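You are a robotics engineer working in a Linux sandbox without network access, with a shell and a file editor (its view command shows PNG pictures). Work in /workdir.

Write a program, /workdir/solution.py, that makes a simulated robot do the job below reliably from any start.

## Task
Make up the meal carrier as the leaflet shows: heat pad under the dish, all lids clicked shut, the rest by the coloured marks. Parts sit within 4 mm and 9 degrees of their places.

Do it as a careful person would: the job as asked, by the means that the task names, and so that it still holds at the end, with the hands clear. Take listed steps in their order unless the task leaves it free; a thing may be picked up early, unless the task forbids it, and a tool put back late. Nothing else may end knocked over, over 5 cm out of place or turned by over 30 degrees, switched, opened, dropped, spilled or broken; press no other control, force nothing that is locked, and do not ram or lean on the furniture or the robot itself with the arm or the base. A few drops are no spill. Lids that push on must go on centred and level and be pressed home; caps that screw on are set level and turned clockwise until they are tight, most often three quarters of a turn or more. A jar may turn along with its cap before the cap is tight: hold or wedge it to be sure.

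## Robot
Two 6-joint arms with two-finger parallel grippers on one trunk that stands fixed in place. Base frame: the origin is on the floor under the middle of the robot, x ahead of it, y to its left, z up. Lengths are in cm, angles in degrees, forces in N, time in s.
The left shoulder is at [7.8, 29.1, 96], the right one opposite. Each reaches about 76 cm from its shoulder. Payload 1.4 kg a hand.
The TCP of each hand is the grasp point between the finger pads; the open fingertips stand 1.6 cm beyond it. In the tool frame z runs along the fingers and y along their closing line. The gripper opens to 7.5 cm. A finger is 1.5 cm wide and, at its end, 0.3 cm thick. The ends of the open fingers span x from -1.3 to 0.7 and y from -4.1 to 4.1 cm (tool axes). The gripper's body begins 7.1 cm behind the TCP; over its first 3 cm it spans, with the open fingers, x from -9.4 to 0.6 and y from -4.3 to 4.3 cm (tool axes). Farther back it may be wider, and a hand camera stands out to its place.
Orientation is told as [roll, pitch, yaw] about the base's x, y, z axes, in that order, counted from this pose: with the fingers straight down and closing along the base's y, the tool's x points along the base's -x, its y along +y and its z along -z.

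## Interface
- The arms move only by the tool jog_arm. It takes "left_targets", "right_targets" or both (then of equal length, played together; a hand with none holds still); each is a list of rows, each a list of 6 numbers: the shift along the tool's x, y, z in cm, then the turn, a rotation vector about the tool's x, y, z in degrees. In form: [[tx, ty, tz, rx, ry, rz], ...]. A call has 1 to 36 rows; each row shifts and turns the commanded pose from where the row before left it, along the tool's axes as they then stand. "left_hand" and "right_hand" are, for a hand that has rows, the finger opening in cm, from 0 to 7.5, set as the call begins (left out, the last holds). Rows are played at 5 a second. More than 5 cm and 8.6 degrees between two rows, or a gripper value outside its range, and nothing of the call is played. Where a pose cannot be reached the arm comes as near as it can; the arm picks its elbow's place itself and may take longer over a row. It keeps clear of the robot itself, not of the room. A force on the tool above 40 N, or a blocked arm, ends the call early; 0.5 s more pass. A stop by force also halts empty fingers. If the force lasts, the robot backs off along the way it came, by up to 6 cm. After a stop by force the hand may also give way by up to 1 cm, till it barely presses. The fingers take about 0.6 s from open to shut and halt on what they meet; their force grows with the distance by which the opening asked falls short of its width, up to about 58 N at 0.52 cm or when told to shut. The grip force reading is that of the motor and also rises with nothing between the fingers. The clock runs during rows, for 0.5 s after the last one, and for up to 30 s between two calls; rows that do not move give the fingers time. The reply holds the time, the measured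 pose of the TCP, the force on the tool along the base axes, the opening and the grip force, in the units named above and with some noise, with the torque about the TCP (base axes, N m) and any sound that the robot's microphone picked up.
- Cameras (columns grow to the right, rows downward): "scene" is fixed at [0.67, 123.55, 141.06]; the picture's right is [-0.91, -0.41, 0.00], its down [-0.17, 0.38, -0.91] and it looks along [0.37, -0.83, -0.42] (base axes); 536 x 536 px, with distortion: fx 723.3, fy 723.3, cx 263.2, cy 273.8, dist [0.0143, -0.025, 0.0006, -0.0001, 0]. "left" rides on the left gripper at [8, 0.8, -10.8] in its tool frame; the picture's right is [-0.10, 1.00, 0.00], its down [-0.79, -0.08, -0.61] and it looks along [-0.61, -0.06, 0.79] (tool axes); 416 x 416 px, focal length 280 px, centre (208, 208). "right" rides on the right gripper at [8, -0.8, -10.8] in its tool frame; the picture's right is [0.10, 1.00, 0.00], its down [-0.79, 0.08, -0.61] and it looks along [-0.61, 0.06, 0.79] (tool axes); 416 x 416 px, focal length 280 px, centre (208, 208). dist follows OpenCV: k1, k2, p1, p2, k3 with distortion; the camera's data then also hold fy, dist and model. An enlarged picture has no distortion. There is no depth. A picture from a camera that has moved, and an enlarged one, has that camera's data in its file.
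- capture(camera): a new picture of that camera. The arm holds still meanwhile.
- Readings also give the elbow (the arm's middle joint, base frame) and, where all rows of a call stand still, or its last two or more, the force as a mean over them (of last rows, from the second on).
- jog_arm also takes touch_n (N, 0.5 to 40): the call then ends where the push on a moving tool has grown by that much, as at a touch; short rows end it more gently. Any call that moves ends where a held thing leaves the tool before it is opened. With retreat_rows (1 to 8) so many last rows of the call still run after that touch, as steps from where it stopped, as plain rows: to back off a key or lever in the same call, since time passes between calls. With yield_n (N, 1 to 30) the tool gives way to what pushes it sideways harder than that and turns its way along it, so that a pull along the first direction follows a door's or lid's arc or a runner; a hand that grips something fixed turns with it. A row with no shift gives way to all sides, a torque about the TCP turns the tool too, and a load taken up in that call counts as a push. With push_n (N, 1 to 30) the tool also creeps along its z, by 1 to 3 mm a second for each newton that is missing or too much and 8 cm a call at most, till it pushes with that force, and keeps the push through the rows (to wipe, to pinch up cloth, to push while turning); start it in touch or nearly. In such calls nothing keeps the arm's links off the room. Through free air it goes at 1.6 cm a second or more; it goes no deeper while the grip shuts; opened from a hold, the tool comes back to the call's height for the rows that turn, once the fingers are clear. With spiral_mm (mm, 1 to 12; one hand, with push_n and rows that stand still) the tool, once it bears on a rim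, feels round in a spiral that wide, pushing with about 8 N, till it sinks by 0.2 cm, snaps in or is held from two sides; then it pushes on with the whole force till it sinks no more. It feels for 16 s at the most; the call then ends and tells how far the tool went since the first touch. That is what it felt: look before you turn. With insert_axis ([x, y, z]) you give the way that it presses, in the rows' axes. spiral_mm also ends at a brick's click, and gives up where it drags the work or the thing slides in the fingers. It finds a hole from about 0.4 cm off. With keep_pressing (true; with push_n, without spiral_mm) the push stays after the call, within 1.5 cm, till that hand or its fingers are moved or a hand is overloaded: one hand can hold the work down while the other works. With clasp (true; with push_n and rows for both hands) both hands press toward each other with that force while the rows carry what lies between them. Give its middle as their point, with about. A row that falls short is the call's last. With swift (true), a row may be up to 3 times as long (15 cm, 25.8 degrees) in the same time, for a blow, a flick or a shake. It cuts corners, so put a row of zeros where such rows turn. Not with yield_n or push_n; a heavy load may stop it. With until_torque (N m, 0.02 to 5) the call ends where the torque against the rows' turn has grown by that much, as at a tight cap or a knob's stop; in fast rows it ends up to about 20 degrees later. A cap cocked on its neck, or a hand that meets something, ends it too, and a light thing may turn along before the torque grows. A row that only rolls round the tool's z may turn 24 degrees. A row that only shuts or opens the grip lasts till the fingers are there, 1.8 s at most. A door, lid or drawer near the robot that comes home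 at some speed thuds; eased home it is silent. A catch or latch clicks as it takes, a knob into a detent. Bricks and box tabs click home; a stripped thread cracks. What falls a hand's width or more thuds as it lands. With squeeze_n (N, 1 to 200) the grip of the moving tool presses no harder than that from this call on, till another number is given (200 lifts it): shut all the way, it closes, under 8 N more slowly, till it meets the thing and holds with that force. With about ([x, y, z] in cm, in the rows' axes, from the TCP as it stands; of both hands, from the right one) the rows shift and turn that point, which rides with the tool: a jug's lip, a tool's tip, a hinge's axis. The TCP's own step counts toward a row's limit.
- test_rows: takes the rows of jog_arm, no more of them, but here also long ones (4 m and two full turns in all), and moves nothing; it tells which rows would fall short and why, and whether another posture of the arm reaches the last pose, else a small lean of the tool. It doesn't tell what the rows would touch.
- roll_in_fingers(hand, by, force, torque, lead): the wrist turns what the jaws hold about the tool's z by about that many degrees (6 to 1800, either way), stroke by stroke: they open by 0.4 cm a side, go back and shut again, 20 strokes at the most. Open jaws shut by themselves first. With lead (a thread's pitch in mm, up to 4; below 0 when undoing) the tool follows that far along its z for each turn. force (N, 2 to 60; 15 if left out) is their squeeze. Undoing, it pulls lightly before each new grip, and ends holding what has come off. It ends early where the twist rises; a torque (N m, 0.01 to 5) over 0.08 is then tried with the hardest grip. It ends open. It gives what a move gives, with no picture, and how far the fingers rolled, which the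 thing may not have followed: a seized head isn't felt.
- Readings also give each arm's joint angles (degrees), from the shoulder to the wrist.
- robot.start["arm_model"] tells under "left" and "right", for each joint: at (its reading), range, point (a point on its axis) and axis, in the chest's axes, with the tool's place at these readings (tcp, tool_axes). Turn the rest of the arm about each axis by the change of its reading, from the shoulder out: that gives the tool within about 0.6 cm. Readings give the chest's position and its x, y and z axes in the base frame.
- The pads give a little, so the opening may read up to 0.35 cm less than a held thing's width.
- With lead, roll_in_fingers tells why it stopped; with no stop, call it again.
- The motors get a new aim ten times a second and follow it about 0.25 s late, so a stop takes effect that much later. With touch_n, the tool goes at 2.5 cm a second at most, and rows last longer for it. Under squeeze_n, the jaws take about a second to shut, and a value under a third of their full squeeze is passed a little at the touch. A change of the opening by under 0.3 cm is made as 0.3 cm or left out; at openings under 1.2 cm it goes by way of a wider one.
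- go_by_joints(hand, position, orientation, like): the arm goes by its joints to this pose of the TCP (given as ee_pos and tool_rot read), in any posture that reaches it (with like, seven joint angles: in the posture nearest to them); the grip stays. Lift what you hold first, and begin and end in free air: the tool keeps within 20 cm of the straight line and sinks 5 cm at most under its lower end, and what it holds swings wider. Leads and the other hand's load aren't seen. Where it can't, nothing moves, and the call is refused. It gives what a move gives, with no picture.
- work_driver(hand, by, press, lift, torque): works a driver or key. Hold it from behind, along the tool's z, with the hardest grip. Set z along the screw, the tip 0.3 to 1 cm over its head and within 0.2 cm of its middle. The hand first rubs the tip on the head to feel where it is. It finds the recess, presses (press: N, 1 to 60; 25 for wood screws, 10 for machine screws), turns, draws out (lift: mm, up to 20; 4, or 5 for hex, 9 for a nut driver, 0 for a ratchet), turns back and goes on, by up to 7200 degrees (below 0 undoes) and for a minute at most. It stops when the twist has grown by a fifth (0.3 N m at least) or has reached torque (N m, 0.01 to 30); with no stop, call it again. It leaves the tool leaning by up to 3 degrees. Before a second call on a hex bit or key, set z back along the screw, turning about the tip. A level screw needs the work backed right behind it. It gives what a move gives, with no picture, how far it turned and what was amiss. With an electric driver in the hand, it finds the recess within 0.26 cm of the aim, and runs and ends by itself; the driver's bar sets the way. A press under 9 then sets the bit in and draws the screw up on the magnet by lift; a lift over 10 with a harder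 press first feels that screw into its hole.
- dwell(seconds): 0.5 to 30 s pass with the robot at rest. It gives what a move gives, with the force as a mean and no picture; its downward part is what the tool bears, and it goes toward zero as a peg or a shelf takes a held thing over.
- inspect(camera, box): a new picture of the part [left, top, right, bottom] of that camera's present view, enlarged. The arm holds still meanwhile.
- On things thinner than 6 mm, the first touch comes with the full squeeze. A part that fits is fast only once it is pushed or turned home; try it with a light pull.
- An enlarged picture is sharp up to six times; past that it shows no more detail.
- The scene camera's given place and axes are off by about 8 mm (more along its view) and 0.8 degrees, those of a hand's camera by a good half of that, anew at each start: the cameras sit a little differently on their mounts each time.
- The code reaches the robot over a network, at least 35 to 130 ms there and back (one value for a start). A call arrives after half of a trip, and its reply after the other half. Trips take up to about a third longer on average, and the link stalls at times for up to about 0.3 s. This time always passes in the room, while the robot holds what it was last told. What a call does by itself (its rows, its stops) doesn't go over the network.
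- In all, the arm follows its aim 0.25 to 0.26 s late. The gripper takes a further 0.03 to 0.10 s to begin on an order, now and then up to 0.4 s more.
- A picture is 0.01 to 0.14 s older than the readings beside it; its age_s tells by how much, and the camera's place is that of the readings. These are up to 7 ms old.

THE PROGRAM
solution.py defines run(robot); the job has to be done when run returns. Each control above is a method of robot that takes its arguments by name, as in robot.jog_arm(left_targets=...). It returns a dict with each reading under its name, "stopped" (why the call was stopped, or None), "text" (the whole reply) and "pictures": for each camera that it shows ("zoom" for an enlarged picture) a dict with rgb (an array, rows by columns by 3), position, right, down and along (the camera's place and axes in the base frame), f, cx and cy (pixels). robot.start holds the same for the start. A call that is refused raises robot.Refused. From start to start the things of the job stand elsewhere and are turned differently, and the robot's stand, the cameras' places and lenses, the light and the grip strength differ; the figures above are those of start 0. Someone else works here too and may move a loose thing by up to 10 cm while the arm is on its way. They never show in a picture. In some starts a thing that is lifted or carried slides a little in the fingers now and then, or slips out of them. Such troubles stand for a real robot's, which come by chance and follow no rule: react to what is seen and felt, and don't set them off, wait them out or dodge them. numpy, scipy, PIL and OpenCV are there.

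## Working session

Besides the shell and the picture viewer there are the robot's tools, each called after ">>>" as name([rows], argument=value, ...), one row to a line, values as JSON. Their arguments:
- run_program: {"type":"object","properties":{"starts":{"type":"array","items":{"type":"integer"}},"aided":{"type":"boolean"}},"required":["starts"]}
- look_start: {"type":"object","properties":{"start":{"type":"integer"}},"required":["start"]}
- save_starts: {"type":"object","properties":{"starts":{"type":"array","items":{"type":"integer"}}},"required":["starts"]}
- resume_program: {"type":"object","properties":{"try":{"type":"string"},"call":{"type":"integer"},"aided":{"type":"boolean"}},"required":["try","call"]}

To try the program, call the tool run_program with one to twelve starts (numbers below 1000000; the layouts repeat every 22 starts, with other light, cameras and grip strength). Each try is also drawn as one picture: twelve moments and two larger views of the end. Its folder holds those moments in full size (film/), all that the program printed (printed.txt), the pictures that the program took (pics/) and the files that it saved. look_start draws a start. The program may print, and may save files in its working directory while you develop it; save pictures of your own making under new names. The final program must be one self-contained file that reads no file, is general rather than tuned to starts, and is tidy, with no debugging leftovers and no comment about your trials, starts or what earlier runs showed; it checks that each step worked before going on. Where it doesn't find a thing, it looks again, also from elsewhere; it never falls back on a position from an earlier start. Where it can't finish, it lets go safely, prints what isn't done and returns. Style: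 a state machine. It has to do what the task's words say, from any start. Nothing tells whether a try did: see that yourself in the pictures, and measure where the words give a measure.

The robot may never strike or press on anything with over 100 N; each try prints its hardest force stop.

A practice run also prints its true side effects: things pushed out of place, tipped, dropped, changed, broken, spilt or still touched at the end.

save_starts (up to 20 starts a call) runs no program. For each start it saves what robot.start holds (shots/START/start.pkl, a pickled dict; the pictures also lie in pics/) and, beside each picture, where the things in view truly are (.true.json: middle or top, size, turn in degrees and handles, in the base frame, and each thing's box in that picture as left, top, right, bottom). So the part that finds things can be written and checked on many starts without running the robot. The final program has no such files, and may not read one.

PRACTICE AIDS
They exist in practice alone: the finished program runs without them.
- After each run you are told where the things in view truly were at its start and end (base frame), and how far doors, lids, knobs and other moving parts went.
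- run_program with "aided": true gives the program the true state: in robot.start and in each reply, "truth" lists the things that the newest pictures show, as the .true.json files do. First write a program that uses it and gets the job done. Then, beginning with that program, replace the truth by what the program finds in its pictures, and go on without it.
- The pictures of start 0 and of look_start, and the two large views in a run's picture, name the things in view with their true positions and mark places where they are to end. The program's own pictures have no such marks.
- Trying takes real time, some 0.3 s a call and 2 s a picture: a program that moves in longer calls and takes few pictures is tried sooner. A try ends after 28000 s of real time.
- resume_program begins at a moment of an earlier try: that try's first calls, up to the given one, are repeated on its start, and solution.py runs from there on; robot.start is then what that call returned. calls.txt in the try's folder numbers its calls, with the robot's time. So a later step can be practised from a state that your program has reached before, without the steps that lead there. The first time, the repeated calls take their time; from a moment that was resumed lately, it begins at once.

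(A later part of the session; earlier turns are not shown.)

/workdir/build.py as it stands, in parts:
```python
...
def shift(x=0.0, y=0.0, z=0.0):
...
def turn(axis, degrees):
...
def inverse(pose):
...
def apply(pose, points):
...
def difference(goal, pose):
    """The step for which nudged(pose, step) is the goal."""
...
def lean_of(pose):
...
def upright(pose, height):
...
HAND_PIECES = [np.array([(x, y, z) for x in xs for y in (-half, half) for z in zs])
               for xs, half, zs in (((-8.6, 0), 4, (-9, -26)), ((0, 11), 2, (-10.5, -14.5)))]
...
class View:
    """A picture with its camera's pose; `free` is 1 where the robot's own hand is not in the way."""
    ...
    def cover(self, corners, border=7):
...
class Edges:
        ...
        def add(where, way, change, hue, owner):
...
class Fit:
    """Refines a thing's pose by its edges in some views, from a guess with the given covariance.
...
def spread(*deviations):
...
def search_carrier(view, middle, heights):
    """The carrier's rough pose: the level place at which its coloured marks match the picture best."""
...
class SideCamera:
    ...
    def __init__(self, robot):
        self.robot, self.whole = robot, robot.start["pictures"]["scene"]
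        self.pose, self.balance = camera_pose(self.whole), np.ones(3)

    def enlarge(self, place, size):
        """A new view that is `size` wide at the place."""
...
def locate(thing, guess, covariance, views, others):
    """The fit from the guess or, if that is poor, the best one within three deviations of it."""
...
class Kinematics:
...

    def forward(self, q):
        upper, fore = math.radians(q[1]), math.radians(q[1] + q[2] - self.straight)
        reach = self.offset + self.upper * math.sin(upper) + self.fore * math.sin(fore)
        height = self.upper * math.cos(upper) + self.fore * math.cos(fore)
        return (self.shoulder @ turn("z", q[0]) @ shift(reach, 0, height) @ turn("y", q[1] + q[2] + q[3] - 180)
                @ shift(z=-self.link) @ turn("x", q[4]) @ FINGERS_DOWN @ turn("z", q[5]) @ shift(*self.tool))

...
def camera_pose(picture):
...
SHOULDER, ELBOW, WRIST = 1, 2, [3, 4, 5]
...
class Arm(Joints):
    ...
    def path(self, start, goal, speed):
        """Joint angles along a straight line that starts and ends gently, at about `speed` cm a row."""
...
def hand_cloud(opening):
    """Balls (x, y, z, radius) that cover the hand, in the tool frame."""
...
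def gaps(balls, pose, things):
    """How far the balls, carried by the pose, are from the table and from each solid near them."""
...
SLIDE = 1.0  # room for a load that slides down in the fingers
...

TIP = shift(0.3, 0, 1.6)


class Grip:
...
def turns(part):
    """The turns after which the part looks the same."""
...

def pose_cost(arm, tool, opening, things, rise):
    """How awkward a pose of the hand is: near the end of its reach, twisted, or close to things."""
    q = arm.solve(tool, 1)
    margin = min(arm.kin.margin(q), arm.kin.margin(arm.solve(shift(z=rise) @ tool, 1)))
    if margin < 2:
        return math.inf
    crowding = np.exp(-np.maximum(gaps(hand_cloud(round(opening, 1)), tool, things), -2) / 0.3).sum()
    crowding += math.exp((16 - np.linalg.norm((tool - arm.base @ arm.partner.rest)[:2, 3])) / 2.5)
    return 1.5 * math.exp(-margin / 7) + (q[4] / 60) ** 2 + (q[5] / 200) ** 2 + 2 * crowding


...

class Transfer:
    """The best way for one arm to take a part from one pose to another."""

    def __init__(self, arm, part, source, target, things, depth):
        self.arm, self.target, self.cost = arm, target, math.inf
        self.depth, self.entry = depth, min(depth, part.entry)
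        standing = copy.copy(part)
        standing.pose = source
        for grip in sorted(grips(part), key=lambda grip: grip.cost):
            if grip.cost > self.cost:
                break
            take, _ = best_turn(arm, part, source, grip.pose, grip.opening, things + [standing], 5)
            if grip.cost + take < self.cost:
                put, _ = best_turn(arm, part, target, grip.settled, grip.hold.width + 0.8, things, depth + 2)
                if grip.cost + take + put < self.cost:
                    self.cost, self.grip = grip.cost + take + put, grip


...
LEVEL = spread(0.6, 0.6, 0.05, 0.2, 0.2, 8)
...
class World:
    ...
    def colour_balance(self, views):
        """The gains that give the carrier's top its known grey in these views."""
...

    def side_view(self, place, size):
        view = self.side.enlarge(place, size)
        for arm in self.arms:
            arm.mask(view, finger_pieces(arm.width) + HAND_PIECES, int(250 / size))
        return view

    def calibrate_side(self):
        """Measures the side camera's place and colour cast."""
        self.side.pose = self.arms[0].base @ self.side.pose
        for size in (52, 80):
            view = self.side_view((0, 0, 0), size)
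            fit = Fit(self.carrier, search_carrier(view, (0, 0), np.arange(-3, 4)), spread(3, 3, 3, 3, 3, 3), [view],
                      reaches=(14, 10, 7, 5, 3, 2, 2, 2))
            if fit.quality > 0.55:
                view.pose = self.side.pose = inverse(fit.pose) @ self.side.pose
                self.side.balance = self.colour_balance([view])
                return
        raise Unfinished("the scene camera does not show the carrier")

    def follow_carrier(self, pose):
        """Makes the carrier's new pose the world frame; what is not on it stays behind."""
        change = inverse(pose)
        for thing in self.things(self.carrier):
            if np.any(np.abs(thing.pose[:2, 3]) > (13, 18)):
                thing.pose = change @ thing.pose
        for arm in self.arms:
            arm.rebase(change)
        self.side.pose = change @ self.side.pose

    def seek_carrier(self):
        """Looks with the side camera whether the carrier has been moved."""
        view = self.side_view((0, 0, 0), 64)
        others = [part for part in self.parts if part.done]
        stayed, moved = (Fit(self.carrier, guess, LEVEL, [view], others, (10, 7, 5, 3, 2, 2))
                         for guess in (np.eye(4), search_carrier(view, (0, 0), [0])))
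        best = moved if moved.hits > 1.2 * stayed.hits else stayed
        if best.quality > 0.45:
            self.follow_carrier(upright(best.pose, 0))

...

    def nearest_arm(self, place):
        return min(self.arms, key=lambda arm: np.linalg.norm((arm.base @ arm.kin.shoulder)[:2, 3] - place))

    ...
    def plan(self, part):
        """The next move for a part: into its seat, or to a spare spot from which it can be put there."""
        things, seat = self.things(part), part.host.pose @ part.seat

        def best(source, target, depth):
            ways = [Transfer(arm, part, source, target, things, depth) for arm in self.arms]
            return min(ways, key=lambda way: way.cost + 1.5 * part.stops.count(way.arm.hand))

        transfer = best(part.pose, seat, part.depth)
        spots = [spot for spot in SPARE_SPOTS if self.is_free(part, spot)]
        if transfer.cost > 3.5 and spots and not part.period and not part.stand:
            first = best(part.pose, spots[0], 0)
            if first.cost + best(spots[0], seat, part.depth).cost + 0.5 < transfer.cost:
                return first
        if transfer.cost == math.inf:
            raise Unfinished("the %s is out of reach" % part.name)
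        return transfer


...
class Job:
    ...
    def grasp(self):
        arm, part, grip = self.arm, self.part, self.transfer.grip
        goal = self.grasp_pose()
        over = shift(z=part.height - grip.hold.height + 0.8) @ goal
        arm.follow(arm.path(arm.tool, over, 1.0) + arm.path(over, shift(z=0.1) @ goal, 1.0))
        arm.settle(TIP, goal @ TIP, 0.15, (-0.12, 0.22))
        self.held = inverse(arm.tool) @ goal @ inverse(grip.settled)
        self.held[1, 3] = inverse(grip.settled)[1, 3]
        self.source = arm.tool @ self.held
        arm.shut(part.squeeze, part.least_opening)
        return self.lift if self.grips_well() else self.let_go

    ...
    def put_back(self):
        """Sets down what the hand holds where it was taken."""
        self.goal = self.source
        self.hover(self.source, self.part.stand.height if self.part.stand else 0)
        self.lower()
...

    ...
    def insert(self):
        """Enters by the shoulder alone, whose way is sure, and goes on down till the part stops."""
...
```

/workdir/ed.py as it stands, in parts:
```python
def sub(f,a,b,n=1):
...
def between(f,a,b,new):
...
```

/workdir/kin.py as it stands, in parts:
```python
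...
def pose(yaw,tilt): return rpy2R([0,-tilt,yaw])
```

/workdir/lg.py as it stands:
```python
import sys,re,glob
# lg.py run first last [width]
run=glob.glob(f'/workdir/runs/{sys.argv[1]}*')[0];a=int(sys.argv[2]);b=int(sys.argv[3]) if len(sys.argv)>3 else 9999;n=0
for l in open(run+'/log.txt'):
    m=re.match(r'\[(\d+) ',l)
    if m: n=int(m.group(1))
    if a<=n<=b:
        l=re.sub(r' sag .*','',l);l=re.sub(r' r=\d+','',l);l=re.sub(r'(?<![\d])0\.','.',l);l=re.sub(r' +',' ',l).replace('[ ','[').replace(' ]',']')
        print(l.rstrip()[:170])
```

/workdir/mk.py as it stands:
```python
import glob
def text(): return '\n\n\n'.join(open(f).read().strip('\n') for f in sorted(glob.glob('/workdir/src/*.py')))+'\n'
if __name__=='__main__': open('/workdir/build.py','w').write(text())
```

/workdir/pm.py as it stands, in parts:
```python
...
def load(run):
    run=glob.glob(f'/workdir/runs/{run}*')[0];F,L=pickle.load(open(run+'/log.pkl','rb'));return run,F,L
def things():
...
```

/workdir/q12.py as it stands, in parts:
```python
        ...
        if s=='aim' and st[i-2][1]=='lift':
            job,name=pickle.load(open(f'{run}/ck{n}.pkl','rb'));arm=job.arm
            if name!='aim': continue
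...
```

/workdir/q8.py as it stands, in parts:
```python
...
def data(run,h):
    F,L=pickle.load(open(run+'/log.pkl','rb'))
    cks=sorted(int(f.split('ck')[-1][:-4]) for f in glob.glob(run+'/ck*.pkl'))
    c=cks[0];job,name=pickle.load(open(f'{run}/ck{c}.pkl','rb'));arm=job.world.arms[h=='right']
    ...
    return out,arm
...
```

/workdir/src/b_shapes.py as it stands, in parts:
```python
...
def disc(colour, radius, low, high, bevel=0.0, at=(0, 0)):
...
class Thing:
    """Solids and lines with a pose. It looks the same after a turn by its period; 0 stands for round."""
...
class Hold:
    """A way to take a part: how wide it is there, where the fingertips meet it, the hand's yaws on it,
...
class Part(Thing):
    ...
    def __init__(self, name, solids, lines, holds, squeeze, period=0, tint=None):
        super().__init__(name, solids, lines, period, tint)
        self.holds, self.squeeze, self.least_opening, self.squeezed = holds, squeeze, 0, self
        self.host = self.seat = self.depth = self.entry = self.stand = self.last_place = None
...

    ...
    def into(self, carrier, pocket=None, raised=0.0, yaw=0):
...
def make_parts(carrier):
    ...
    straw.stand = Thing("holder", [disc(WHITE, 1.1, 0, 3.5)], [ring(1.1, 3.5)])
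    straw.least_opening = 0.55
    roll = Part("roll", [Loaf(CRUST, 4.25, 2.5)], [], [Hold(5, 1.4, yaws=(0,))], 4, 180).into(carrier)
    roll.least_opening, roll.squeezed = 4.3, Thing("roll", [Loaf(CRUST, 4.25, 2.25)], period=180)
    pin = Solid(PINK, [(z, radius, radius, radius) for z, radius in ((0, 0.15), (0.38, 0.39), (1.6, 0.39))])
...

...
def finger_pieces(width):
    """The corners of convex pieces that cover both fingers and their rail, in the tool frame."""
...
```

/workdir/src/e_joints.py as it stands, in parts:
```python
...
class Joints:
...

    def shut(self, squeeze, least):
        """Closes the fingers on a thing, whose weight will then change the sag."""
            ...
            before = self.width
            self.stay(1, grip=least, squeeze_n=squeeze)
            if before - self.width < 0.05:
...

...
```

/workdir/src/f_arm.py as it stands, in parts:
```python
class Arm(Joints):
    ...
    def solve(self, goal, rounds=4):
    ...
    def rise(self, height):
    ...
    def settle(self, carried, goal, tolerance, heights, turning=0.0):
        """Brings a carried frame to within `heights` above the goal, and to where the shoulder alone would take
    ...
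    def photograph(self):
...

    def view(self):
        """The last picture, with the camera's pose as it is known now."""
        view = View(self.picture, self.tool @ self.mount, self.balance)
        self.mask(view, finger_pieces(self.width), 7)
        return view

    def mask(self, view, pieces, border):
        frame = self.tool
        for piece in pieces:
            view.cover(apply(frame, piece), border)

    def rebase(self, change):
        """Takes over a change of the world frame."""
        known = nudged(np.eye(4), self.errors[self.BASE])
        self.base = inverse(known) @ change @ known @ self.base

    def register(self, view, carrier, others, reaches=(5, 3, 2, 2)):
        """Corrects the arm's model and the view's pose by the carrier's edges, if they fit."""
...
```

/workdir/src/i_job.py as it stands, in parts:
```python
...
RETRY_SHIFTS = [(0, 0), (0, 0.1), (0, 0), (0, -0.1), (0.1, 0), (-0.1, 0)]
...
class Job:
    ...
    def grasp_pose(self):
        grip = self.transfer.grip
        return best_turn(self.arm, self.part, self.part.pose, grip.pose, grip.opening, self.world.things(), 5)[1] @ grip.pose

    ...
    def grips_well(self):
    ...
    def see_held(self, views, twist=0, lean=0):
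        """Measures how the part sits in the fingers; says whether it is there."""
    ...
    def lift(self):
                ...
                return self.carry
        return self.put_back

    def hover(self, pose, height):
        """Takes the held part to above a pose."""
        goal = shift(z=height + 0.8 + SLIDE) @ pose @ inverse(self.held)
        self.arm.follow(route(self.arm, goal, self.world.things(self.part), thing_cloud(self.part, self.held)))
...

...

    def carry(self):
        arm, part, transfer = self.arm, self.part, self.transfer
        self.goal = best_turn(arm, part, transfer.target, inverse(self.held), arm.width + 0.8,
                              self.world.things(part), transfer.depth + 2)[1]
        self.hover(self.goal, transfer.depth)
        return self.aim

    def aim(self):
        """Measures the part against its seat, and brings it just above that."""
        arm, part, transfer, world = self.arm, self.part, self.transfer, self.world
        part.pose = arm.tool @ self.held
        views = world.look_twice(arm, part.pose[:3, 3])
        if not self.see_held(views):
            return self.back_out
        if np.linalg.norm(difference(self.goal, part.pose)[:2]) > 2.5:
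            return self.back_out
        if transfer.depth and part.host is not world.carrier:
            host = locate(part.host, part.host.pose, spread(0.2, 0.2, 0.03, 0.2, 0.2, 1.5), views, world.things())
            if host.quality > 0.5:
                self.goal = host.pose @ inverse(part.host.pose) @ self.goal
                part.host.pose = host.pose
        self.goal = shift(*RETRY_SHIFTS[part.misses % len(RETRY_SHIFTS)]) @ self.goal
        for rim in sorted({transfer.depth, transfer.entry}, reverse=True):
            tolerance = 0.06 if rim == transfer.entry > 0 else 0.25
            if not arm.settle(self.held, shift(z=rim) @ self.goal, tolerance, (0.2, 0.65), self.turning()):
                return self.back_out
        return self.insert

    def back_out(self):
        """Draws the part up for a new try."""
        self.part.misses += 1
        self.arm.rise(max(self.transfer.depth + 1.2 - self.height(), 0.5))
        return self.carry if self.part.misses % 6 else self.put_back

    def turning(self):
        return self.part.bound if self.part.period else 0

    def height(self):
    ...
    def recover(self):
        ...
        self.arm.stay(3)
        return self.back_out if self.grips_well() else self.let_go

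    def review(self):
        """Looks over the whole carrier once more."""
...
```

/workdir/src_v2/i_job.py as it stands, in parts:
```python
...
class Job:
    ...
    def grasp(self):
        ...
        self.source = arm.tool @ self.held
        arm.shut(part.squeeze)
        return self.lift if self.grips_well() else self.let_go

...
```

```bash
cd /workdir && cat > g2.py <<'E'
import sys,pickle,glob,re
for run in sorted(sum((glob.glob(f'runs/{a}*') for a in sys.argv[2:]),[])):
    try: F,L=pickle.load(open(run+'/log.pkl','rb'))
    except: continue
    st=[(int(m.group(1)),m.group(2),m.group(3)) for l in open(run+'/log.txt') for m in [re.match(r'\[(\d+) t=\d+ r=\d+\] (\w+) ?(.*)',l)] if m]
    a=[n for n,s,p in st if s=='grasp' and p==sys.argv[1]];b=[n for n,s,p in st if s=='release' and p==sys.argv[1]]
    if not a or not b: continue
    out=[];h=None
    for n,k,kw,rep in L:
        if a[0]<n<=b[0]:
            if 'squeeze_n' in kw and h is None: h='left' if 'left_hand' in kw else 'right';out.append(f"sq{kw['squeeze_n']}>{kw[h+'_hand']}")
            if h and h+'_grip_width' in rep and k=='jog_arm': out.append(f"{rep[h+'_grip_width']}/{rep[h+'_finger_force']}"+('!' if rep['stopped'] else ''))
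    print(run[5:],' '.join(out))
E
python3 g2.py roll 02; python3 lg.py 027_start29 516 560 | grep "fit@.*roll\|==" | cut -c1-130
```

```text
024_start2 sq4>0.0 4.23/6.2 4.18/4.4 4.18/4.8 6.7/0.1 6.7/0.1 7.5/0.0 7.5/0.0 7.5/0.1 6.78/0.0 6.78/0.0 6.78/0.1 6.78/0.1 6.78/0.1 6.78/0.1 6.78/0.1 6.78/0.1 6.78/0.1 6.78/0.0 6.78/0.0 6.78/0.1 6.78/0.1 6.78/0.1 4.45/5.6 4.39/3.3 4.39/2.7 4.39/3.1 4.39/3.1 4.39/3.6 4.39/3.4 4.37/3.6 4.39/3.3 4.39/3.1 4.39/3.7 4.39/3.6 4.39/3.7 4.39/3.1 4.39/3.3 4.39/3.5 4.39/3.3 4.39/3.1 4.39/3.3
025_start4 sq3>0.0 4.31/4.4 4.3/4.3 4.3/3.5 4.3/3.5 4.3/4.0 4.3/3.6 4.3/3.9 4.3/3.5 4.3/3.8
025_start5 sq3>0.0 4.29/4.5 4.27/3.7 4.27/4.2 4.27/4.1 4.27/4.4 4.27/3.7 4.27/3.9 4.27/4.1 4.27/3.9 4.27/3.3 4.27/3.2
025_start6 sq3>0.0 4.33/4.3 4.33/3.6 4.32/3.3 4.32/3.1 4.32/3.4 4.32/3.1 4.32/4.1
025_start7 sq3>0.0 4.35/5.1 4.32/3.6 4.32/3.7 4.32/3.5 4.32/3.2 4.32/3.0 4.32/4.3 4.32/3.7 4.32/3.3
025_start8 sq3>0.0 4.28/4.1 4.26/2.4 4.26/2.6 3.75/9.1 3.72/6.3 3.72/6.4 3.72/6.5 3.72/6.3 3.72/6.6 3.72/6.6
027_start22 sq4>4.3 4.38/2.0 4.32/2.7! 4.32/3.2 4.32/2.4 4.32/3.9 4.32/3.0 4.32/3.2 4.32/2.5 4.32/3.6 4.32/2.9 4.32/3.1 4.32/3.5 4.32/3.1 4.32/3.6 4.32/3.3
027_start23 sq4>4.3 4.2/3.6! 4.21/3.7 4.21/3.4 4.21/3.5 4.21/3.6 4.21/4.4 4.21/3.8 4.21/3.7 4.21/3.6 4.21/4.0 4.21/3.4 4.21/3.6
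027_start24 sq4>4.3 4.3/5.3 4.27/4.1! 4.27/3.8 4.27/4.2 4.27/4.2 4.27/4.4 4.27/4.0 4.27/4.5 4.27/3.7 4.27/4.3 4.27/4.2 4.27/3.9 4.27/4.2 4.27/3.5 4.27/3.5
027_start25 sq4>4.3 4.25/3.5! 4.25/3.7 4.25/3.8 4.25/3.4 4.25/4.0 4.25/3.9 4.25/3.2 4.25/4.3 4.25/4.2 4.25/3.4 4.25/3.7
027_start26 sq4>4.3 4.32/4.9 4.26/2.6! 4.26/3.3 4.26/2.3 4.26/2.7 4.26/2.8 4.26/2.9 4.26/2.7 4.26/3.0 4.26/2.9 4.26/3.7 4.26/3.3
027_start27 sq4>4.3 4.28/4.1 4.26/3.1! 4.26/3.6 4.26/2.9 4.26/2.7 4.26/3.1 4.26/2.5 4.26/2.6 4.26/2.5 4.26/2.8 4.26/3.0 4.26/2.9 4.26/3.8
027_start28 sq4>4.3 4.45/1.8 4.41/0.9! 4.07/6.0 4.26/0.2 4.29/1.4 4.29/1.3 4.29/1.8 4.29/0.7 4.29/1.2 4.29/1.2 4.29/1.0 4.29/1.0 4.29/1.0 4.29/0.7 4.29/1.7
027_start29 sq4>4.3 4.36/2.2 4.04/4.0! 4.33/0.0 4.33/0.1 4.33/0.1 4.33/0.1 4.33/0.1 4.33/0.0 4.33/0.1 4.33/0.1 4.33/0.1 4.33/0.1 4.33/0.1 4.33/0.1 4.33/0.0 4.33/0.1 4.33/0.0 4.33/0.2 4.13/1.4 6.72/0.1 6.72/0.1 7.5/0.0 7.5/0.1 7.5/0.2 7.5/0.1 7.5/0.1 7.5/0.0 6.61/0.1 7.5/0.0 7.5/0.1 7.5/0.1 7.5/0.0 7.5/0.1 7.5/0.0 6.62/0.1 7.5/0.1 7.5/0.0 7.5/0.1 7.5/0.1 7.5/0.1 7.5/0.0 6.6/0.0 6.6/0.0 6.6/0.1 6.6/0.0 4.15/0.8 4.15/1.9 4.15/1.6 4.15/1.2 4.15/1.7 4.15/1.5 4.15/1.9 4.15/1.5 4.15/2.4 4.15/1.7 4.16/1.6
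027_start30 sq4>4.3 4.29/3.0 4.26/2.8! 4.26/2.5 4.26/2.5 4.26/3.1 4.26/2.9 4.26/2.4 4.26/3.0 4.26/2.7 4.26/2.7 4.26/2.4 4.26/3.1
027_start44 sq4>4.3 4.35/2.5 4.31/2.9! 4.31/3.4 4.31/3.2 4.31/3.4 4.31/3.3 4.31/3.4 4.31/3.6 4.31/3.3 4.31/2.9 4.31/2.9 4.31/3.1
027_start45 sq4>4.3 4.26/6.4 4.2/3.7! 4.2/3.3 4.2/3.9 4.2/4.4 4.2/4.4 4.2/3.6 4.2/3.9 4.2/4.1 4.2/4.1 4.2/3.6 4.2/3.9 4.2/4.1 4.2/3.7 4.2/3.0 4.2/3.6
== roll try 2 left cost 1.87 tilt 25 twist 0 lean 0 depth 1.2
 fit@532 roll 46/94 d [-.03 .04 -.01 -.01 -.01 -4.16] at [10.58 40.69 -3.33] lean .1
== roll try 3 left cost 1.87 tilt 25 twist 0 lean 0 depth 1.2
 fit@546 roll 43/94 d [.17 .03 .01 -.02 -.03 -3.62] at [10.82 40.66 -3.34] lean .1
== roll try 4 left cost 1.87 tilt 25 twist 0 lean 0 depth 1.2
 fit@560 roll 51/94 d [-.07 .09 .01 -.01 -.03 -3.13] at [10.59 40.71 -3.35] lean .1
```

```bash
cd /workdir && grep -n '"roll", \[' src_v2/b_shapes.py; grep -n "def shut" -A9 src_v2/e_joints.py; cat ed.py; python3 lg.py 027_start25 395 435 | cut -c1-150; python3 lg.py 027_start29 366 384 | cut -c1-150;  python3 lg.py 027_start24 322 356 | cut -c1-150
```

```text
286:    roll = Part("roll", [Loaf(CRUST, 4.25, 2.5, 4)], [], [Hold(5, 1.4, yaws=(0,))], 3, 180).into(carrier)
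73:    def shut(self, squeeze):
74-        """Closes the fingers on a thing, whose weight will then change the sag."""
75-        for _ in range(6):
76-            before = self.width
77-            self.stay(1, grip=0, squeeze_n=squeeze)
78-            if before - self.width < 0.05:
79-                break
80-        self.unloaded_sag, self.sag_doubt = self.sag, self.sag_doubt + [0, 0.4, 0.4, 0.3, 0.1, 0.1]
81-
82-    def release(self, opening):
def sub(f,a,b,n=1):
    f=f if '/' in f or f.endswith('.py') else __import__('glob').glob(f'/workdir/src/{f}_*.py')[0]
    s=open(f).read();assert a in s,(f,a);open(f,'w').write(s.replace(a,b) if n==0 else s.replace(a,b,n))
def between(f,a,b,new):
    f=__import__('glob').glob(f'/workdir/src/{f}_*.py')[0]
    s=open(f).read();i=s.index(a);j=s.index(b,i+len(a)) if b else len(s);open(f,'w').write(s[:i]+new+s[j:])
[395 t=744] grasp snap lid
 settle 0 calls [.02 -.04 -.02] -> [.02 -.05 -.02 -.28 -.21 .12]
[398 t=749] lift snap lid
 fit@400 snap lid 64/79 d [-.16 .25 .21 -.84 -.34 .13] at [-10.79 -32.84 -1.38] lean .4
[400 t=752] carry snap lid
[401 t=758] aim snap lid
 fit@403 carrier 154/221 d [. . -. .01 .01 -.]
 fit@402 snap lid 100/128 d [.2 -.02 -.07 -.18 -.16 .59] at [8.65 5.34 4.06] lean .4
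 fit@402 pea pot 75/99 d [.03 -. . .04 -.12 .1] at [8.89 5.3 -2.24] lean .3
 settle 2 calls [.23 -.04 -1.3] -> [-.03 -.02 -.6 .02 .15 .17]
[405 t=763] insert snap lid
 creep from [-.05 .05 .7] to [.14 -.02 .41] z 2.18 F [-3. 1. .]
 creep from [.14 -.02 .41] to [.18 -.02 .4] z 2.16 F [-2. . 2.]
[408 t=768] press snap lid
 ! 409 None ['heard: snap']
[409 t=772] release snap lid
 rise 2.70 -> [-.06 -. 2.31] F [-2. . -.] w 6.77
[411 t=776] check snap lid
 fit@412 snap lid 171/197 d [.07 -.03 .03 -.36 -.32 .28] at [8.94 5.26 2.09] lean .7
== snap lid try 1 left cost 1.49 tilt 35 twist 0 lean 0 depth .7
[413 t=776] approach snap lid
 fit@415 snap lid 24/120 d [-.07 .3 .02 -.03 -.02 .57] at [-10.8 -24.39 -3.16] lean .0
[415 t=783] lost snap lid
[415 t=783] find snap lid
== snap lid try 2 left cost 2.04 tilt 45 twist 0 lean 0 depth .7
[423 t=805] approach snap lid
 fit@425 snap lid 91/120 d [.03 -.21 .16 -.35 -.18 -3.33] at [-4.49 -27.92 -3.03] lean .5
[425 t=811] grasp snap lid
 settle 0 calls [.01 -.08 .03] -> [.01 -.08 .03 -.31 -.04 -.06]
[428 t=817] lift snap lid
 fit@430 snap lid 60/81 d [-.22 .16 -.02 .07 -.49 -.1] at [-4.88 -27.61 -1.41] lean .3
[430 t=820] carry snap lid
[431 t=827] aim snap lid
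 fit@433 carrier 53/92 d [-. -. . . -. .01]
 fit@432 snap lid 113/148 d [-.05 .03 .01 . .11 .3] at [8.82 13.69 4.67] lean .3
 fit@432 soup pot 117/155 d [-.04 .04 .02 .05 -.03 .05] at [8.67 13.65 -2.21] lean .2
 settle 1 calls [-.17 -.04 -1.89] -> [. .06 -.62 -.03 .11 .11]
[434 t=830] insert snap lid
 creep from [-.07 -.09 .53] to [.24 -.15 .46] z 2.25 F [-. . 1.]
[366 t=687] press snap lid
 ! 367 None ['heard: snap']
[367 t=691] release snap lid
 rise 2.70 -> [-.05 -.01 2.24] F [5. -2. .] w 6.77
[369 t=695] check snap lid
 fit@371 carrier 128/192 d [.01 -.01 -. . .01 .04]
 fit@370 snap lid 173/214 d [.05 -.02 .02 .02 -.39 .71] at [8.98 5.3 2.07] lean .7
== snap lid try 1 left cost 1.64 tilt 25 twist 0 lean 0 depth .7
[371 t=695] approach snap lid
 fit@373 snap lid 8/120 d [.05 -.1 .01 -. .01 1.5] at [-10.68 -24.81 -3.18] lean .0
[373 t=702] lost snap lid
[373 t=702] find snap lid
== snap lid try 2 left cost 1.98 tilt 45 twist 0 lean 0 depth .7
[381 t=724] approach snap lid
 fit@383 snap lid 101/120 d [-.01 -.09 .15 -.26 -.22 8.88] at [-1.46 -27.48 -3.02] lean .4
[383 t=730] grasp snap lid
 settle 0 calls [.13 -.06 .02] -> [.13 -.05 .02 .08 .06 .37]
[323 t=605] back_out snap lid
 rise 1.05 -> [.29 .08 2.05] F [6. 5. 2.] w 5.7
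[324 t=607] carry snap lid
[325 t=610] aim snap lid
 fit@326 snap lid 123/158 d [-.03 .01 .03 .09 .33 .4] at [9.24 -3.1 5.49] lean 1.1
 fit@326 custard pot 119/174 d [-.11 -.03 . -.03 .07 -.06] at [8.74 -2.96 -2.22] lean .4
 settle 9 calls [-.47 .25 -2.7] -> [.11 -.03 -.34 -.29 .7 -.6]
[336 t=624] insert snap lid
 creep from [-.15 .02 .51] to [.23 .18 .44] z 2.23 F [2. 1. 2.]
[338 t=627] press snap lid
 ! 339 None ['heard: snap']
[339 t=632] release snap lid
 rise 2.70 -> [-.05 -.01 2.25] F [-. 1. -1.] w 6.8
[341 t=635] check snap lid
 fit@342 snap lid 185/220 d [.15 .06 -.01 -.26 -.79 .51] at [8.93 -2.8 2.08] lean .5
== snap lid try 1 left cost 2.16 tilt 40 twist 0 lean 0 depth .7
[344 t=642] approach snap lid
 fit@346 snap lid 83/120 d [.82 -.63 .13 -.11 .02 1.58] at [-9.91 -33.65 -3.08] lean .1
== snap lid try 2 left cost 1.72 tilt 40 twist 0 lean 0 depth .7
[346 t=649] approach snap lid
 fit@348 snap lid 104/120 d [-.05 .49 .1 -.38 -.05 2.16] at [-9.96 -33.16 -2.98] lean .5
[348 t=652] grasp snap lid
 settle 1 calls [.08 -.64 .15] -> [-.09 .02 -.22 1.05 .49 1.05]
[352 t=659] lift snap lid
 fit@354 snap lid 70/85 d [-.06 .07 .03 -.87 .12 -.06] at [-10.08 -32.84 -1.25] lean .9
[354 t=661] carry snap lid
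[355 t=668] aim snap lid
 fit@357 carrier 111/164 d [. . -. .01 -. -.08]
 fit@356 snap lid 130/146 d [.02 -.01 -.01 -.06 .03 .56] at [8.68 5.4 4.11] lean .7
 fit@356 pea pot 71/93 d [.02 . . . -.02 -.18] at [8.93 5.32 -2.23] lean .1
 settle 1 calls [.26 -.09 -1.34] -> [.01 . -.3 -. -.4 -.33]
```

```bash
cd /workdir && cat > s2.py <<'E'
import pickle,glob,numpy as np
R=[]
for f in glob.glob('shots/*/start.pkl'):
    s=pickle.load(open(f,'rb'));p=s['pictures']['scene'];R.append((np.degrees(np.arctan2(p['position'][1]-8,p['position'][0]-50))%360,int(f.split('/')[1]),np.round(p['position']).astype(int).tolist(),int(p['f']),p['rgb'].shape[0]))
R.sort();print(len(R))
for r in R[:4]+R[-10:]: print('%.0f'%r[0],r[1:])
print(np.round([r[0] for r in R]).astype(int))
E
python3 s2.py; ls runs/027_start31 runs/027_start31/pics | head -60 | tr '\n' ' '
```

```text
66
106 (64, [24, 97, 122], 568, 536)
108 (20, [20, 99, 112], 561, 536)
108 (46, [19, 104, 120], 587, 536)
108 (50, [21, 97, 122], 583, 536)
124 (69, [-22, 116, 129], 698, 536)
125 (72, [-5, 88, 116], 593, 536)
125 (59, [-28, 119, 132], 723, 536)
125 (47, [-6, 87, 119], 597, 536)
125 (35, [-28, 118, 137], 723, 536)
126 (11, [-10, 91, 122], 541, 536)
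127 (12, [-10, 86, 109], 591, 536)
128 (49, [-13, 90, 122], 534, 536)
130 (36, [-13, 84, 108], 501, 536)
222 (31, [-23, -57, 129], 520, 536)
[106 108 108 108 109 109 109 110 110 110 110 111 111 111 111 112 112 112
 112 112 113 113 113 113 113 113 113 113 114 114 115 115 115 115 116 116
 116 117 117 117 118 118 118 119 119 119 119 120 120 120 121 121 122 122
 122 123 124 125 125 125 125 126 127 128 130 222]
runs/027_start31: calls.txt film film.png log.pkl log.txt pics printed.txt solution.py v24.pkl v26.pkl v28.pkl v30.pkl v57.pkl v59.pkl v61.pkl v63.pkl v65.pkl v66.pkl  runs/027_start31/pics: 000_left.json 000_left.png 000_right.json 000_right.png 000_scene.json 000_scene.png 002_left.json 002_left.png 005_left.json 005_left.png 007_left.json 007_left.png 010_left.json 010_left.png 012_left.json 012_left.png 015_left.json 015_left.png 017_left.json 017_left.png 020_left.json 020_left.png 023_left.json 023_left.png 025_left.json 025_left.png 027_left.json 027_left.png 030_left.json 030_left.png 032_left.json 032_left.png 035_left.json 035_left.png 037_left.json 037_left.png 041_right.json 041_right.png 044_right.json 
```

>>> save_starts(starts=[80,81,82,83,84,85,86,87,88,89,90,91,92,93,94,95,96,97,98,99])

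```text
shots/80: start.pkl, pics/000_scene.true.json, pics/000_right.true.json, pics/000_left.true.json
shots/81: start.pkl, pics/000_scene.true.json, pics/000_right.true.json, pics/000_left.true.json
shots/82: start.pkl, pics/000_scene.true.json, pics/000_right.true.json, pics/000_left.true.json
shots/83: start.pkl, pics/000_scene.true.json, pics/000_right.true.json, pics/000_left.true.json
shots/84: start.pkl, pics/000_scene.true.json, pics/000_right.true.json, pics/000_left.true.json
shots/85: start.pkl, pics/000_scene.true.json, pics/000_right.true.json, pics/000_left.true.json
shots/86: start.pkl, pics/000_scene.true.json, pics/000_right.true.json, pics/000_left.true.json
shots/87: start.pkl, pics/000_scene.true.json, pics/000_right.true.json, pics/000_left.true.json
shots/88: start.pkl, pics/000_scene.true.json, pics/000_right.true.json, pics/000_left.true.json
shots/89: start.pkl, pics/000_scene.true.json, pics/000_right.true.json, pics/000_left.true.json
shots/90: start.pkl, pics/000_scene.true.json, pics/000_right.true.json, pics/000_left.true.json
shots/91: start.pkl, pics/000_scene.true.json, pics/000_right.true.json, pics/000_left.true.json
shots/92: start.pkl, pics/000_scene.true.json, pics/000_right.true.json, pics/000_left.true.json
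shots/93: start.pkl, pics/000_scene.true.json, pics/000_right.true.json, pics/000_left.true.json
shots/94: start.pkl, pics/000_scene.true.json, pics/000_right.true.json, pics/000_left.true.json
shots/95: start.pkl, pics/000_scene.true.json, pics/000_right.true.json, pics/000_left.true.json
shots/96: start.pkl, pics/000_scene.true.json, pics/000_right.true.json, pics/000_left.true.json
shots/97: start.pkl, pics/000_scene.true.json, pics/000_right.true.json, pics/000_left.true.json
shots/98: start.pkl, pics/000_scene.true.json, pics/000_right.true.json, pics/000_left.true.json
shots/99: start.pkl, pics/000_scene.true.json, pics/000_right.true.json, pics/000_left.true.json
```

>>> save_starts(starts=[900001,900002,900003,900004,900005,900006,900007,900008,900009,900010,900011,900012,900013,900014,900015,900016,900017,900018,900019,900020])

```text
shots/900001: start.pkl, pics/000_scene.true.json, pics/000_right.true.json, pics/000_left.true.json
shots/900002: start.pkl, pics/000_scene.true.json, pics/000_right.true.json, pics/000_left.true.json
shots/900003: start.pkl, pics/000_scene.true.json, pics/000_right.true.json, pics/000_left.true.json
shots/900004: start.pkl, pics/000_scene.true.json, pics/000_right.true.json, pics/000_left.true.json
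shots/900005: start.pkl, pics/000_scene.true.json, pics/000_right.true.json, pics/000_left.true.json
shots/900006: start.pkl, pics/000_scene.true.json, pics/000_right.true.json, pics/000_left.true.json
shots/900007: start.pkl, pics/000_scene.true.json, pics/000_right.true.json, pics/000_left.true.json
shots/900008: start.pkl, pics/000_scene.true.json, pics/000_right.true.json, pics/000_left.true.json
shots/900009: start.pkl, pics/000_scene.true.json, pics/000_right.true.json, pics/000_left.true.json
shots/900010: start.pkl, pics/000_scene.true.json, pics/000_right.true.json, pics/000_left.true.json
shots/900011: start.pkl, pics/000_scene.true.json, pics/000_right.true.json, pics/000_left.true.json
shots/900012: start.pkl, pics/000_scene.true.json, pics/000_right.true.json, pics/000_left.true.json
shots/900013: start.pkl, pics/000_scene.true.json, pics/000_right.true.json, pics/000_left.true.json
shots/900014: start.pkl, pics/000_scene.true.json, pics/000_right.true.json, pics/000_left.true.json
shots/900015: start.pkl, pics/000_scene.true.json, pics/000_right.true.json, pics/000_left.true.json
shots/900016: start.pkl, pics/000_scene.true.json, pics/000_right.true.json, pics/000_left.true.json
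shots/900017: start.pkl, pics/000_scene.true.json, pics/000_right.true.json, pics/000_left.true.json
shots/900018: start.pkl, pics/000_scene.true.json, pics/000_right.true.json, pics/000_left.true.json
shots/900019: start.pkl, pics/000_scene.true.json, pics/000_right.true.json, pics/000_left.true.json
shots/900020: start.pkl, pics/000_scene.true.json, pics/000_right.true.json, pics/000_left.true.json
```

```bash
cd /workdir && python3 s2.py
```

```text
106
106 (64, [24, 97, 122], 568, 536)
107 (85, [23, 98, 121], 573, 536)
107 (90, [21, 102, 126], 589, 536)
108 (900013, [20, 102, 124], 584, 536)
125 (900005, [-11, 94, 109], 608, 536)
125 (47, [-6, 87, 119], 597, 536)
125 (35, [-28, 118, 137], 723, 536)
126 (11, [-10, 91, 122], 541, 536)
126 (99, [-10, 90, 125], 537, 536)
127 (12, [-10, 86, 109], 591, 536)
128 (49, [-13, 90, 122], 534, 536)
130 (900012, [-13, 84, 111], 502, 536)
130 (36, [-13, 84, 108], 501, 536)
222 (31, [-23, -57, 129], 520, 536)
[106 107 107 108 108 108 108 109 109 109 109 110 110 110 110 110 110 111
 111 111 111 111 112 112 112 112 112 113 113 113 113 113 113 113 113 114
 114 114 114 114 115 115 115 115 115 116 116 116 116 116 116 117 117 117
 117 117 117 118 118 118 118 119 119 119 119 119 119 120 120 120 120 120
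 121 121 121 121 122 122 122 122 122 123 123 123 123 123 123 123 123 124
 124 124 124 125 125 125 125 125 125 126 126 127 128 130 130 222]
```

View /workdir/runs/027_start31/pics/000_scene.png

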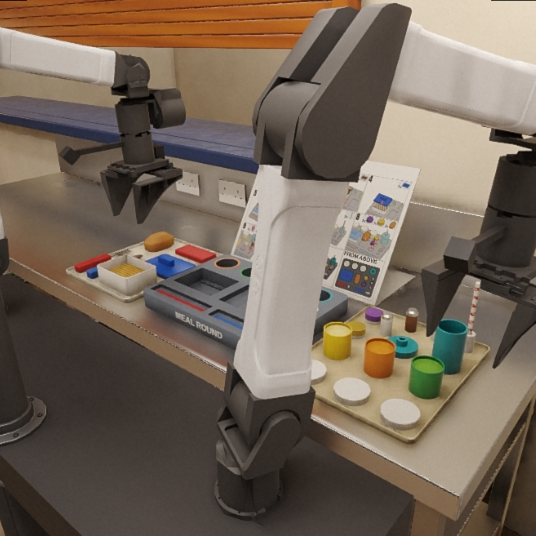

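```bash
cd /workdir && rm -rf src_v3 && cp -r src src_v3 && cat > e.py <<'E'
from ed import *
# roll and straw grip
sub('b',"self.holds, self.squeeze, self.least_opening, self.squeezed = holds, squeeze, 0, self","self.holds, self.squeeze, self.squeezed = holds, squeeze, self")
sub('b',"    straw.least_opening = 0.55\n","")
sub('b',"[Hold(5, 1.4, yaws=(0,))], 4, 180).into(carrier)\n    roll.least_opening, roll.squeezed = 4.3, Thing(","[Hold(5, 1.4, yaws=(0,))], 2.5, 180).into(carrier)\n    roll.squeezed = Thing(")
sub('e',"def shut(self, squeeze, least):","def shut(self, squeeze):")
sub('e',"grip=least,","grip=0,")
sub('i',"arm.shut(part.squeeze, part.least_opening)","arm.shut(part.squeeze)")
# links
sub('d','''    def forward(self, q):
        upper, fore = math.radians(q[1]), math.radians(q[1] + q[2] - self.straight)
''','''    def skeleton(self, q):
        """The arm's foot, shoulder, elbow and wrist."""
        angles = np.radians([q[1], q[1] + q[2] - self.straight])
        steps = np.c_[np.sin(angles), np.zeros(2), np.cos(angles)] * [[self.upper], [self.fore]]
        return apply(self.shoulder @ turn("z", q[0]), np.cumsum([(0, 0, -15), (self.offset, 0, 15), *steps], axis=0))

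    def forward(self, q):
        upper, fore = math.radians(q[1]), math.radians(q[1] + q[2] - self.straight)
''')
between('f','    def view(self):','    def rebase','''    def view(self):
        """The last picture, with the camera's pose as it is known now."""
        view = View(self.picture, self.tool @ self.mount, self.balance)
        for piece in finger_pieces(self.width):
            view.cover(apply(self.tool, piece))
        return view

    def pieces(self):
        """The corners of convex pieces that cover the whole arm."""
        frame, joints = self.tool, apply(self.base, self.kin.skeleton(self.q))
        ball = disc(None, 6, -5, 5).corners
        return ([apply(frame, piece) for piece in finger_pieces(self.width) + HAND_PIECES]
                + [np.vstack([start + ball, end + ball]) for start, end in zip(joints, joints[1:])])

''')
between('h','    def side_view(self','    def follow_carrier','''    def side_view(self, place, size):
        view = self.side.enlarge(place, size)
        for piece in self.arms[0].pieces() + self.arms[1].pieces():
            view.cover(piece, int(250 / size))
        return view

    def calibrate_side(self):
        """Measures the side camera's place and colour cast; if it doesn't show the carrier, it is left unused."""
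        self.side.pose = self.arms[0].base @ self.side.pose
        for size in (52, 80):
            view = self.side_view((0, 0, 0), size)
            fit = max((Fit(self.carrier, guess, spread(3, 3, 3, 3, 3, 3), [view], reaches=(14, 10, 7, 5, 3, 2, 2, 2))
                       for guess in (search_carrier(view, (0, 0), np.arange(-3, 4)), np.eye(4))), key=lambda fit: fit.hits)
            if fit.hits > 150 and fit.quality > 0.55:
                view.pose = self.side.pose = inverse(fit.pose) @ self.side.pose
                self.side.balance, self.side.usable = self.colour_balance([view]), True
                return

''')
between('h','    def seek_carrier(self','    def nearest_arm','''    def seek_carrier(self, view):
        """Looks whether the carrier has been moved."""
        others = [part for part in self.parts if part.done]
        stayed, moved = (Fit(self.carrier, guess, LEVEL, [view], others, (10, 7, 5, 3, 2, 2))
                         for guess in (np.eye(4), search_carrier(view, (0, 0), [0])))
        best = moved if moved.hits > 1.2 * stayed.hits else stayed
        if best.hits > 100 and best.quality > 0.45:
            self.follow_carrier(upright(best.pose, 0))

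    def look(self, arm):
        """A view from the hand."""
        view = arm.photograph()
        fit = arm.register(view, self.carrier, self.things(), (8, 6, 4, 3, 2, 2))
        if fit.count > 120 and fit.quality < 0.45:
            self.seek_carrier(self.side_view((0, 0, 0), 64) if self.side.usable else view)
            view = arm.view()
            arm.register(view, self.carrier, self.things(), (16, 12, 8, 6, 4, 3, 2, 2))
        return view

    def look_twice(self, arm, place):
        """A view from the hand, and one from the side on a place over the carrier."""
        near = self.look(arm)
        if not self.side.usable:
            return [near]
        side = self.side_view(place, 24)
        fit = Fit(self.carrier, np.eye(4), spread(0.1, 0.1, 0.02, 0.02, 0.02, 0.2), [side], self.things(), (6, 4, 2, 2))
        if fit.hits > 60 and fit.quality > 0.45:
            side.pose = self.side.pose = inverse(fit.pose) @ self.side.pose
        return [near, side]

''')
sub('c',"self.pose, self.balance = camera_pose(self.whole), np.ones(3)","self.pose, self.balance, self.usable = camera_pose(self.whole), np.ones(3), False")
E
python3 e.py && python3 mk.py && cat > s3.py <<'E'
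from pm import *
import harness
run,F,L=load('027_start31')
print([(f['call'],f['name'],f['hits'],f['count']) for f in F][-8:])
print([(n,k,kw) for n,k,kw,r in L if k=='inspect'])
E
python3 s3.py; ls runs/027_start31/ck* ; ls runs/027_start31/pics | tail -5; cat dev.py | head -40
```

```text
[(28, 'carrier', 0, 0), (30, 'carrier', 577, 621), (57, 'carrier', 407, 419), (59, 'carrier', 107, 109), (61, 'carrier', 0, 0), (63, 'carrier', 480, 539), (65, 'carrier', 113, 1062), (66, 'carrier', 557, 1274)]
[(65, 'inspect', {'camera': 'scene', 'box': [112, 170, 360, 418]}), (66, 'inspect', {'camera': 'scene', 'box': [46, 103, 427, 484]})]
079_right.png
082_zoom.json
082_zoom.png
083_zoom.json
083_zoom.png
import sys,pickle,time,json,glob,os
sys.path.insert(0,'/workdir')
from build import *
import build
np.set_printoptions(precision=2,suppress=True,linewidth=200)
_s=open('/workdir/dv.py').read();exec(_s[_s.index('def loadpic'):])ls: cannot access 'runs/027_start31/ck*': No such file or directory
```

```bash
cd /workdir && cat > e.py <<'E'
from ed import *
between('g','def pose_cost','class Transfer','''def pose_cost(arm, tool, opening, things, depth):
    """How awkward a pose of the hand is: near the end of its reach, twisted, or close to things.
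    Where a part goes in by some depth, the arm has to be well bent to move finely."""
    q = arm.solve(tool, 1)
    margin = min(arm.kin.margin(q), arm.kin.margin(arm.solve(shift(z=max(depth + 3, 5)) @ tool, 1)))
    if margin < 2:
        return math.inf
    crowding = np.exp(-np.maximum(gaps(hand_cloud(round(opening, 1)), tool, things), -2) / 0.3).sum()
    crowding += math.exp((16 - np.linalg.norm((tool - arm.base @ arm.partner.rest)[:2, 3])) / 2.5)
    stretch = math.exp((34 + arm.kin.straight - q[ELBOW]) / 6) if depth else 0
    return 1.5 * math.exp(-margin / 7) + (q[4] / 60) ** 2 + (q[5] / 200) ** 2 + 2 * crowding + stretch


def best_turn(arm, part, pose, grip_pose, opening, things, depth=0):
    """Of the part's like poses, the one that suits the hand best, with its cost."""
    things = [thing for thing in things if np.linalg.norm(thing.pose[:2, 3] - pose[:2, 3]) < thing.bound + 22]
    outward = pose[:2, 3] - (arm.base @ arm.kin.shoulder)[:2, 3]
    options = [(math.inf, pose)]
    for like in turns(part):
        tool = pose @ like @ grip_pose
        if (tool[1, 1] * outward[0] - tool[0, 1] * outward[1]) / np.linalg.norm(outward) > -0.5:
            options.append((pose_cost(arm, tool, opening, things, depth), pose @ like))
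    return min(options, key=lambda option: option[0])


''')
sub('g',"things + [standing], 5)","things + [standing])")
sub('g',"things, depth + 2)","things, depth)")
sub('g',"max(depth + 3, 5)","depth + 3 if depth else 5")
sub('i',"self.world.things(), 5)[1]","self.world.things())[1]")
sub('i',"shift(z=height + 0.8 + SLIDE)","shift(z=height + 1.6 + SLIDE)")
between('i','    def carry(self):','    def back_out','''    def carry(self):
        arm, part, transfer = self.arm, self.part, self.transfer
        cost, goal = best_turn(arm, part, transfer.target, inverse(self.held), arm.width + 0.8,
                               self.world.things(part), transfer.depth)
        if cost == math.inf:
            part.stops.append(arm.hand)
            return self.put_back
        self.goal = shift(*RETRY_SHIFTS[part.misses % len(RETRY_SHIFTS)]) @ goal
        self.hover(self.goal, transfer.depth)
        return self.aim

    def measure(self):
        """Measures the held part against its seat; says whether it is in the hand and near that."""
        part, world = self.part, self.world
        part.pose = self.arm.tool @ self.held
        views = world.look_twice(self.arm, part.pose[:3, 3])
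        if not self.see_held(views) or np.linalg.norm(difference(self.goal, part.pose)[:2]) > 2.5:
            return False
        if self.transfer.depth and part.host is not world.carrier:
            host = locate(part.host, part.host.pose, spread(0.2, 0.2, 0.03, 0.2, 0.2, 1.5), views, world.things())
            if host.quality > 0.5:
                self.goal = host.pose @ inverse(part.host.pose) @ self.goal
                part.host.pose = host.pose
        return True

    def aim(self):
        """Brings the part to just above its seat: roughly, and after a second look finely."""
        transfer = self.transfer
        for rim, tolerance in [(transfer.depth, 0.15), (transfer.entry, 0.06)] if transfer.depth else [(0, 0.25)]:
            if not (self.measure() and
                    self.arm.settle(self.held, shift(z=rim) @ self.goal, tolerance, (0.2, 0.65), self.turning())):
                return self.back_out
        return self.insert

''')
sub('i','''        self.arm.rise(max(self.transfer.depth + 1.2 - self.height(), 0.5))
        return self.carry if self.part.misses % 6 else self.put_back
''','''        self.arm.rise(max(self.transfer.depth + 1.2 - self.height(), 0.5))
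        if not self.grips_well():
            return self.let_go
        return self.carry if self.part.misses % 6 else self.put_back
''')
sub('i',"        return self.put_back\n\n    def hover","        return self.put_back if self.grips_well() else self.let_go\n\n    def hover")
sub('i',"        return self.back_out if self.grips_well() else self.let_go\n\n    def review","        return self.back_out\n\n    def review")
E
python3 e.py && python3 mk.py && grep -n "self.goal" src/i_job.py | head -40
```

```text
21:        self.arm = self.part = self.transfer = self.held = self.source = self.goal = None
147:        self.goal = self.source
165:        self.goal = shift(*RETRY_SHIFTS[part.misses % len(RETRY_SHIFTS)]) @ goal
166:        self.hover(self.goal, transfer.depth)
174:        if not self.see_held(views) or np.linalg.norm(difference(self.goal, part.pose)[:2]) > 2.5:
179:                self.goal = host.pose @ inverse(part.host.pose) @ self.goal
188:                    self.arm.settle(self.held, shift(z=rim) @ self.goal, tolerance, (0.2, 0.65), self.turning())):
204:        return (self.arm.tool @ self.held)[2, 3] - self.goal[2, 3]
210:            if self.arm.creep(self.held, shift(z=self.height() - step) @ self.goal, self.turning()) > -0.15:
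247:        seated = Fit(part, self.goal, spread(0.2, 0.2, 0.1 if part.snaps else 0.04, 0.3, 0.3, 2), views, things,
248:                     (6, 4, 3, 2, 2, 2), upright(part.pose, self.goal[2, 3]))
253:        part.pose = best.pose if best.quality > 0.45 else self.goal
```

```bash
cd /workdir && cat > e.py <<'E'
from ed import *
sub('g','''    margin = min(arm.kin.margin(q), arm.kin.margin(arm.solve(shift(z=depth + 3 if depth else 5) @ tool, 1)))
    if margin < 2:
        return math.inf
''','''    margins = arm.kin.margin(q), arm.kin.margin(arm.solve(shift(z=depth + 3 if depth else 5) @ tool, 1))
    margin = min(margins)
    if margin < 2:
        return 2 * OUT_OF_REACH - sum(margins)
''')
sub('g','TIP = shift(0.3, 0, 1.6)\n','TIP = shift(0.3, 0, 1.6)\nOUT_OF_REACH = 1000  # the cost from which on a move is not made\n')
sub('g',"self.arm, self.target, self.cost = arm, target, math.inf","self.arm, self.target, self.cost = arm, target, OUT_OF_REACH")
sub('h',"if transfer.cost == math.inf:","if transfer.cost >= OUT_OF_REACH:")
sub('i','''        cost, goal = best_turn(arm, part, transfer.target, inverse(self.held), arm.width + 0.8,
                               self.world.things(part), transfer.depth)
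        if cost == math.inf:
            part.stops.append(arm.hand)
            return self.put_back
''','''        _, goal = best_turn(arm, part, transfer.target, inverse(self.held), arm.width + 0.8,
                            self.world.things(part), transfer.depth)
''')
sub('i','''        """Sets down what the hand holds where it was taken."""
''','''        """Sets down what the hand holds where it was taken."""
        self.part.stops.append(self.arm.hand)
''')
E
python3 e.py && python3 mk.py && cat > p3.py <<'E'
import sys,pickle,glob,numpy as np,re
sys.path.insert(0,'/workdir')
import harness
from build import *
for run in sys.argv[1:]:
    run=glob.glob(f'runs/{run}*')[0];seen=set();out=[]
    for n in sorted(int(f.split('ck')[-1][:-4]) for f in glob.glob(run+'/ck*.pkl')):
        job,name=pickle.load(open(f'{run}/ck{n}.pkl','rb'))
        if name!='approach' or (job.part.name,job.world.parts.index(job.part)) in seen: continue
        seen.add((job.part.name,job.world.parts.index(job.part)))
        T0=job.transfer;T=job.world.plan(job.part)
        if T.arm is not T0.arm or T.depth!=T0.depth or abs(T.cost-T0.cost)>.25:
            f=lambda T:f'{T.arm.hand[0]} {T.cost:.1f} t{180-lean_of(T.grip.pose):.0f} d{T.depth:.1f}'
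            out.append(f'{job.part.name}: {f(T0)} -> {f(T)}')
    print(run[5:],'; '.join(out))
E
for r in 027_start22 027_start23 027_start24 027_start25 027_start44 027_start45; do python3 p3.py $r & done; wait
```

```text
027_start24 soup pot: l 3.2 t45 d2.2 -> l 3.5 t45 d2.2; snap lid: r 2.6 t40 d0.7 -> r 3.0 t45 d0.7
027_start22 custard pot: r 0.8 t40 d2.2 -> l 0.9 t45 d2.2; snap lid: r 2.3 t40 d0.7 -> r 2.7 t45 d0.7
027_start25 snap lid: r 2.1 t40 d0.7 -> r 2.4 t45 d0.7
027_start44 custard pot: r 0.8 t40 d2.2 -> l 1.0 t45 d2.2; snap lid: r 2.4 t40 d0.7 -> r 2.7 t45 d0.7
027_start23 snap lid: r 3.4 t45 d0.7 -> l 3.8 t40 d0.7
027_start45 snap lid: r 3.4 t45 d0.7 -> l 3.9 t40 d0.7
```

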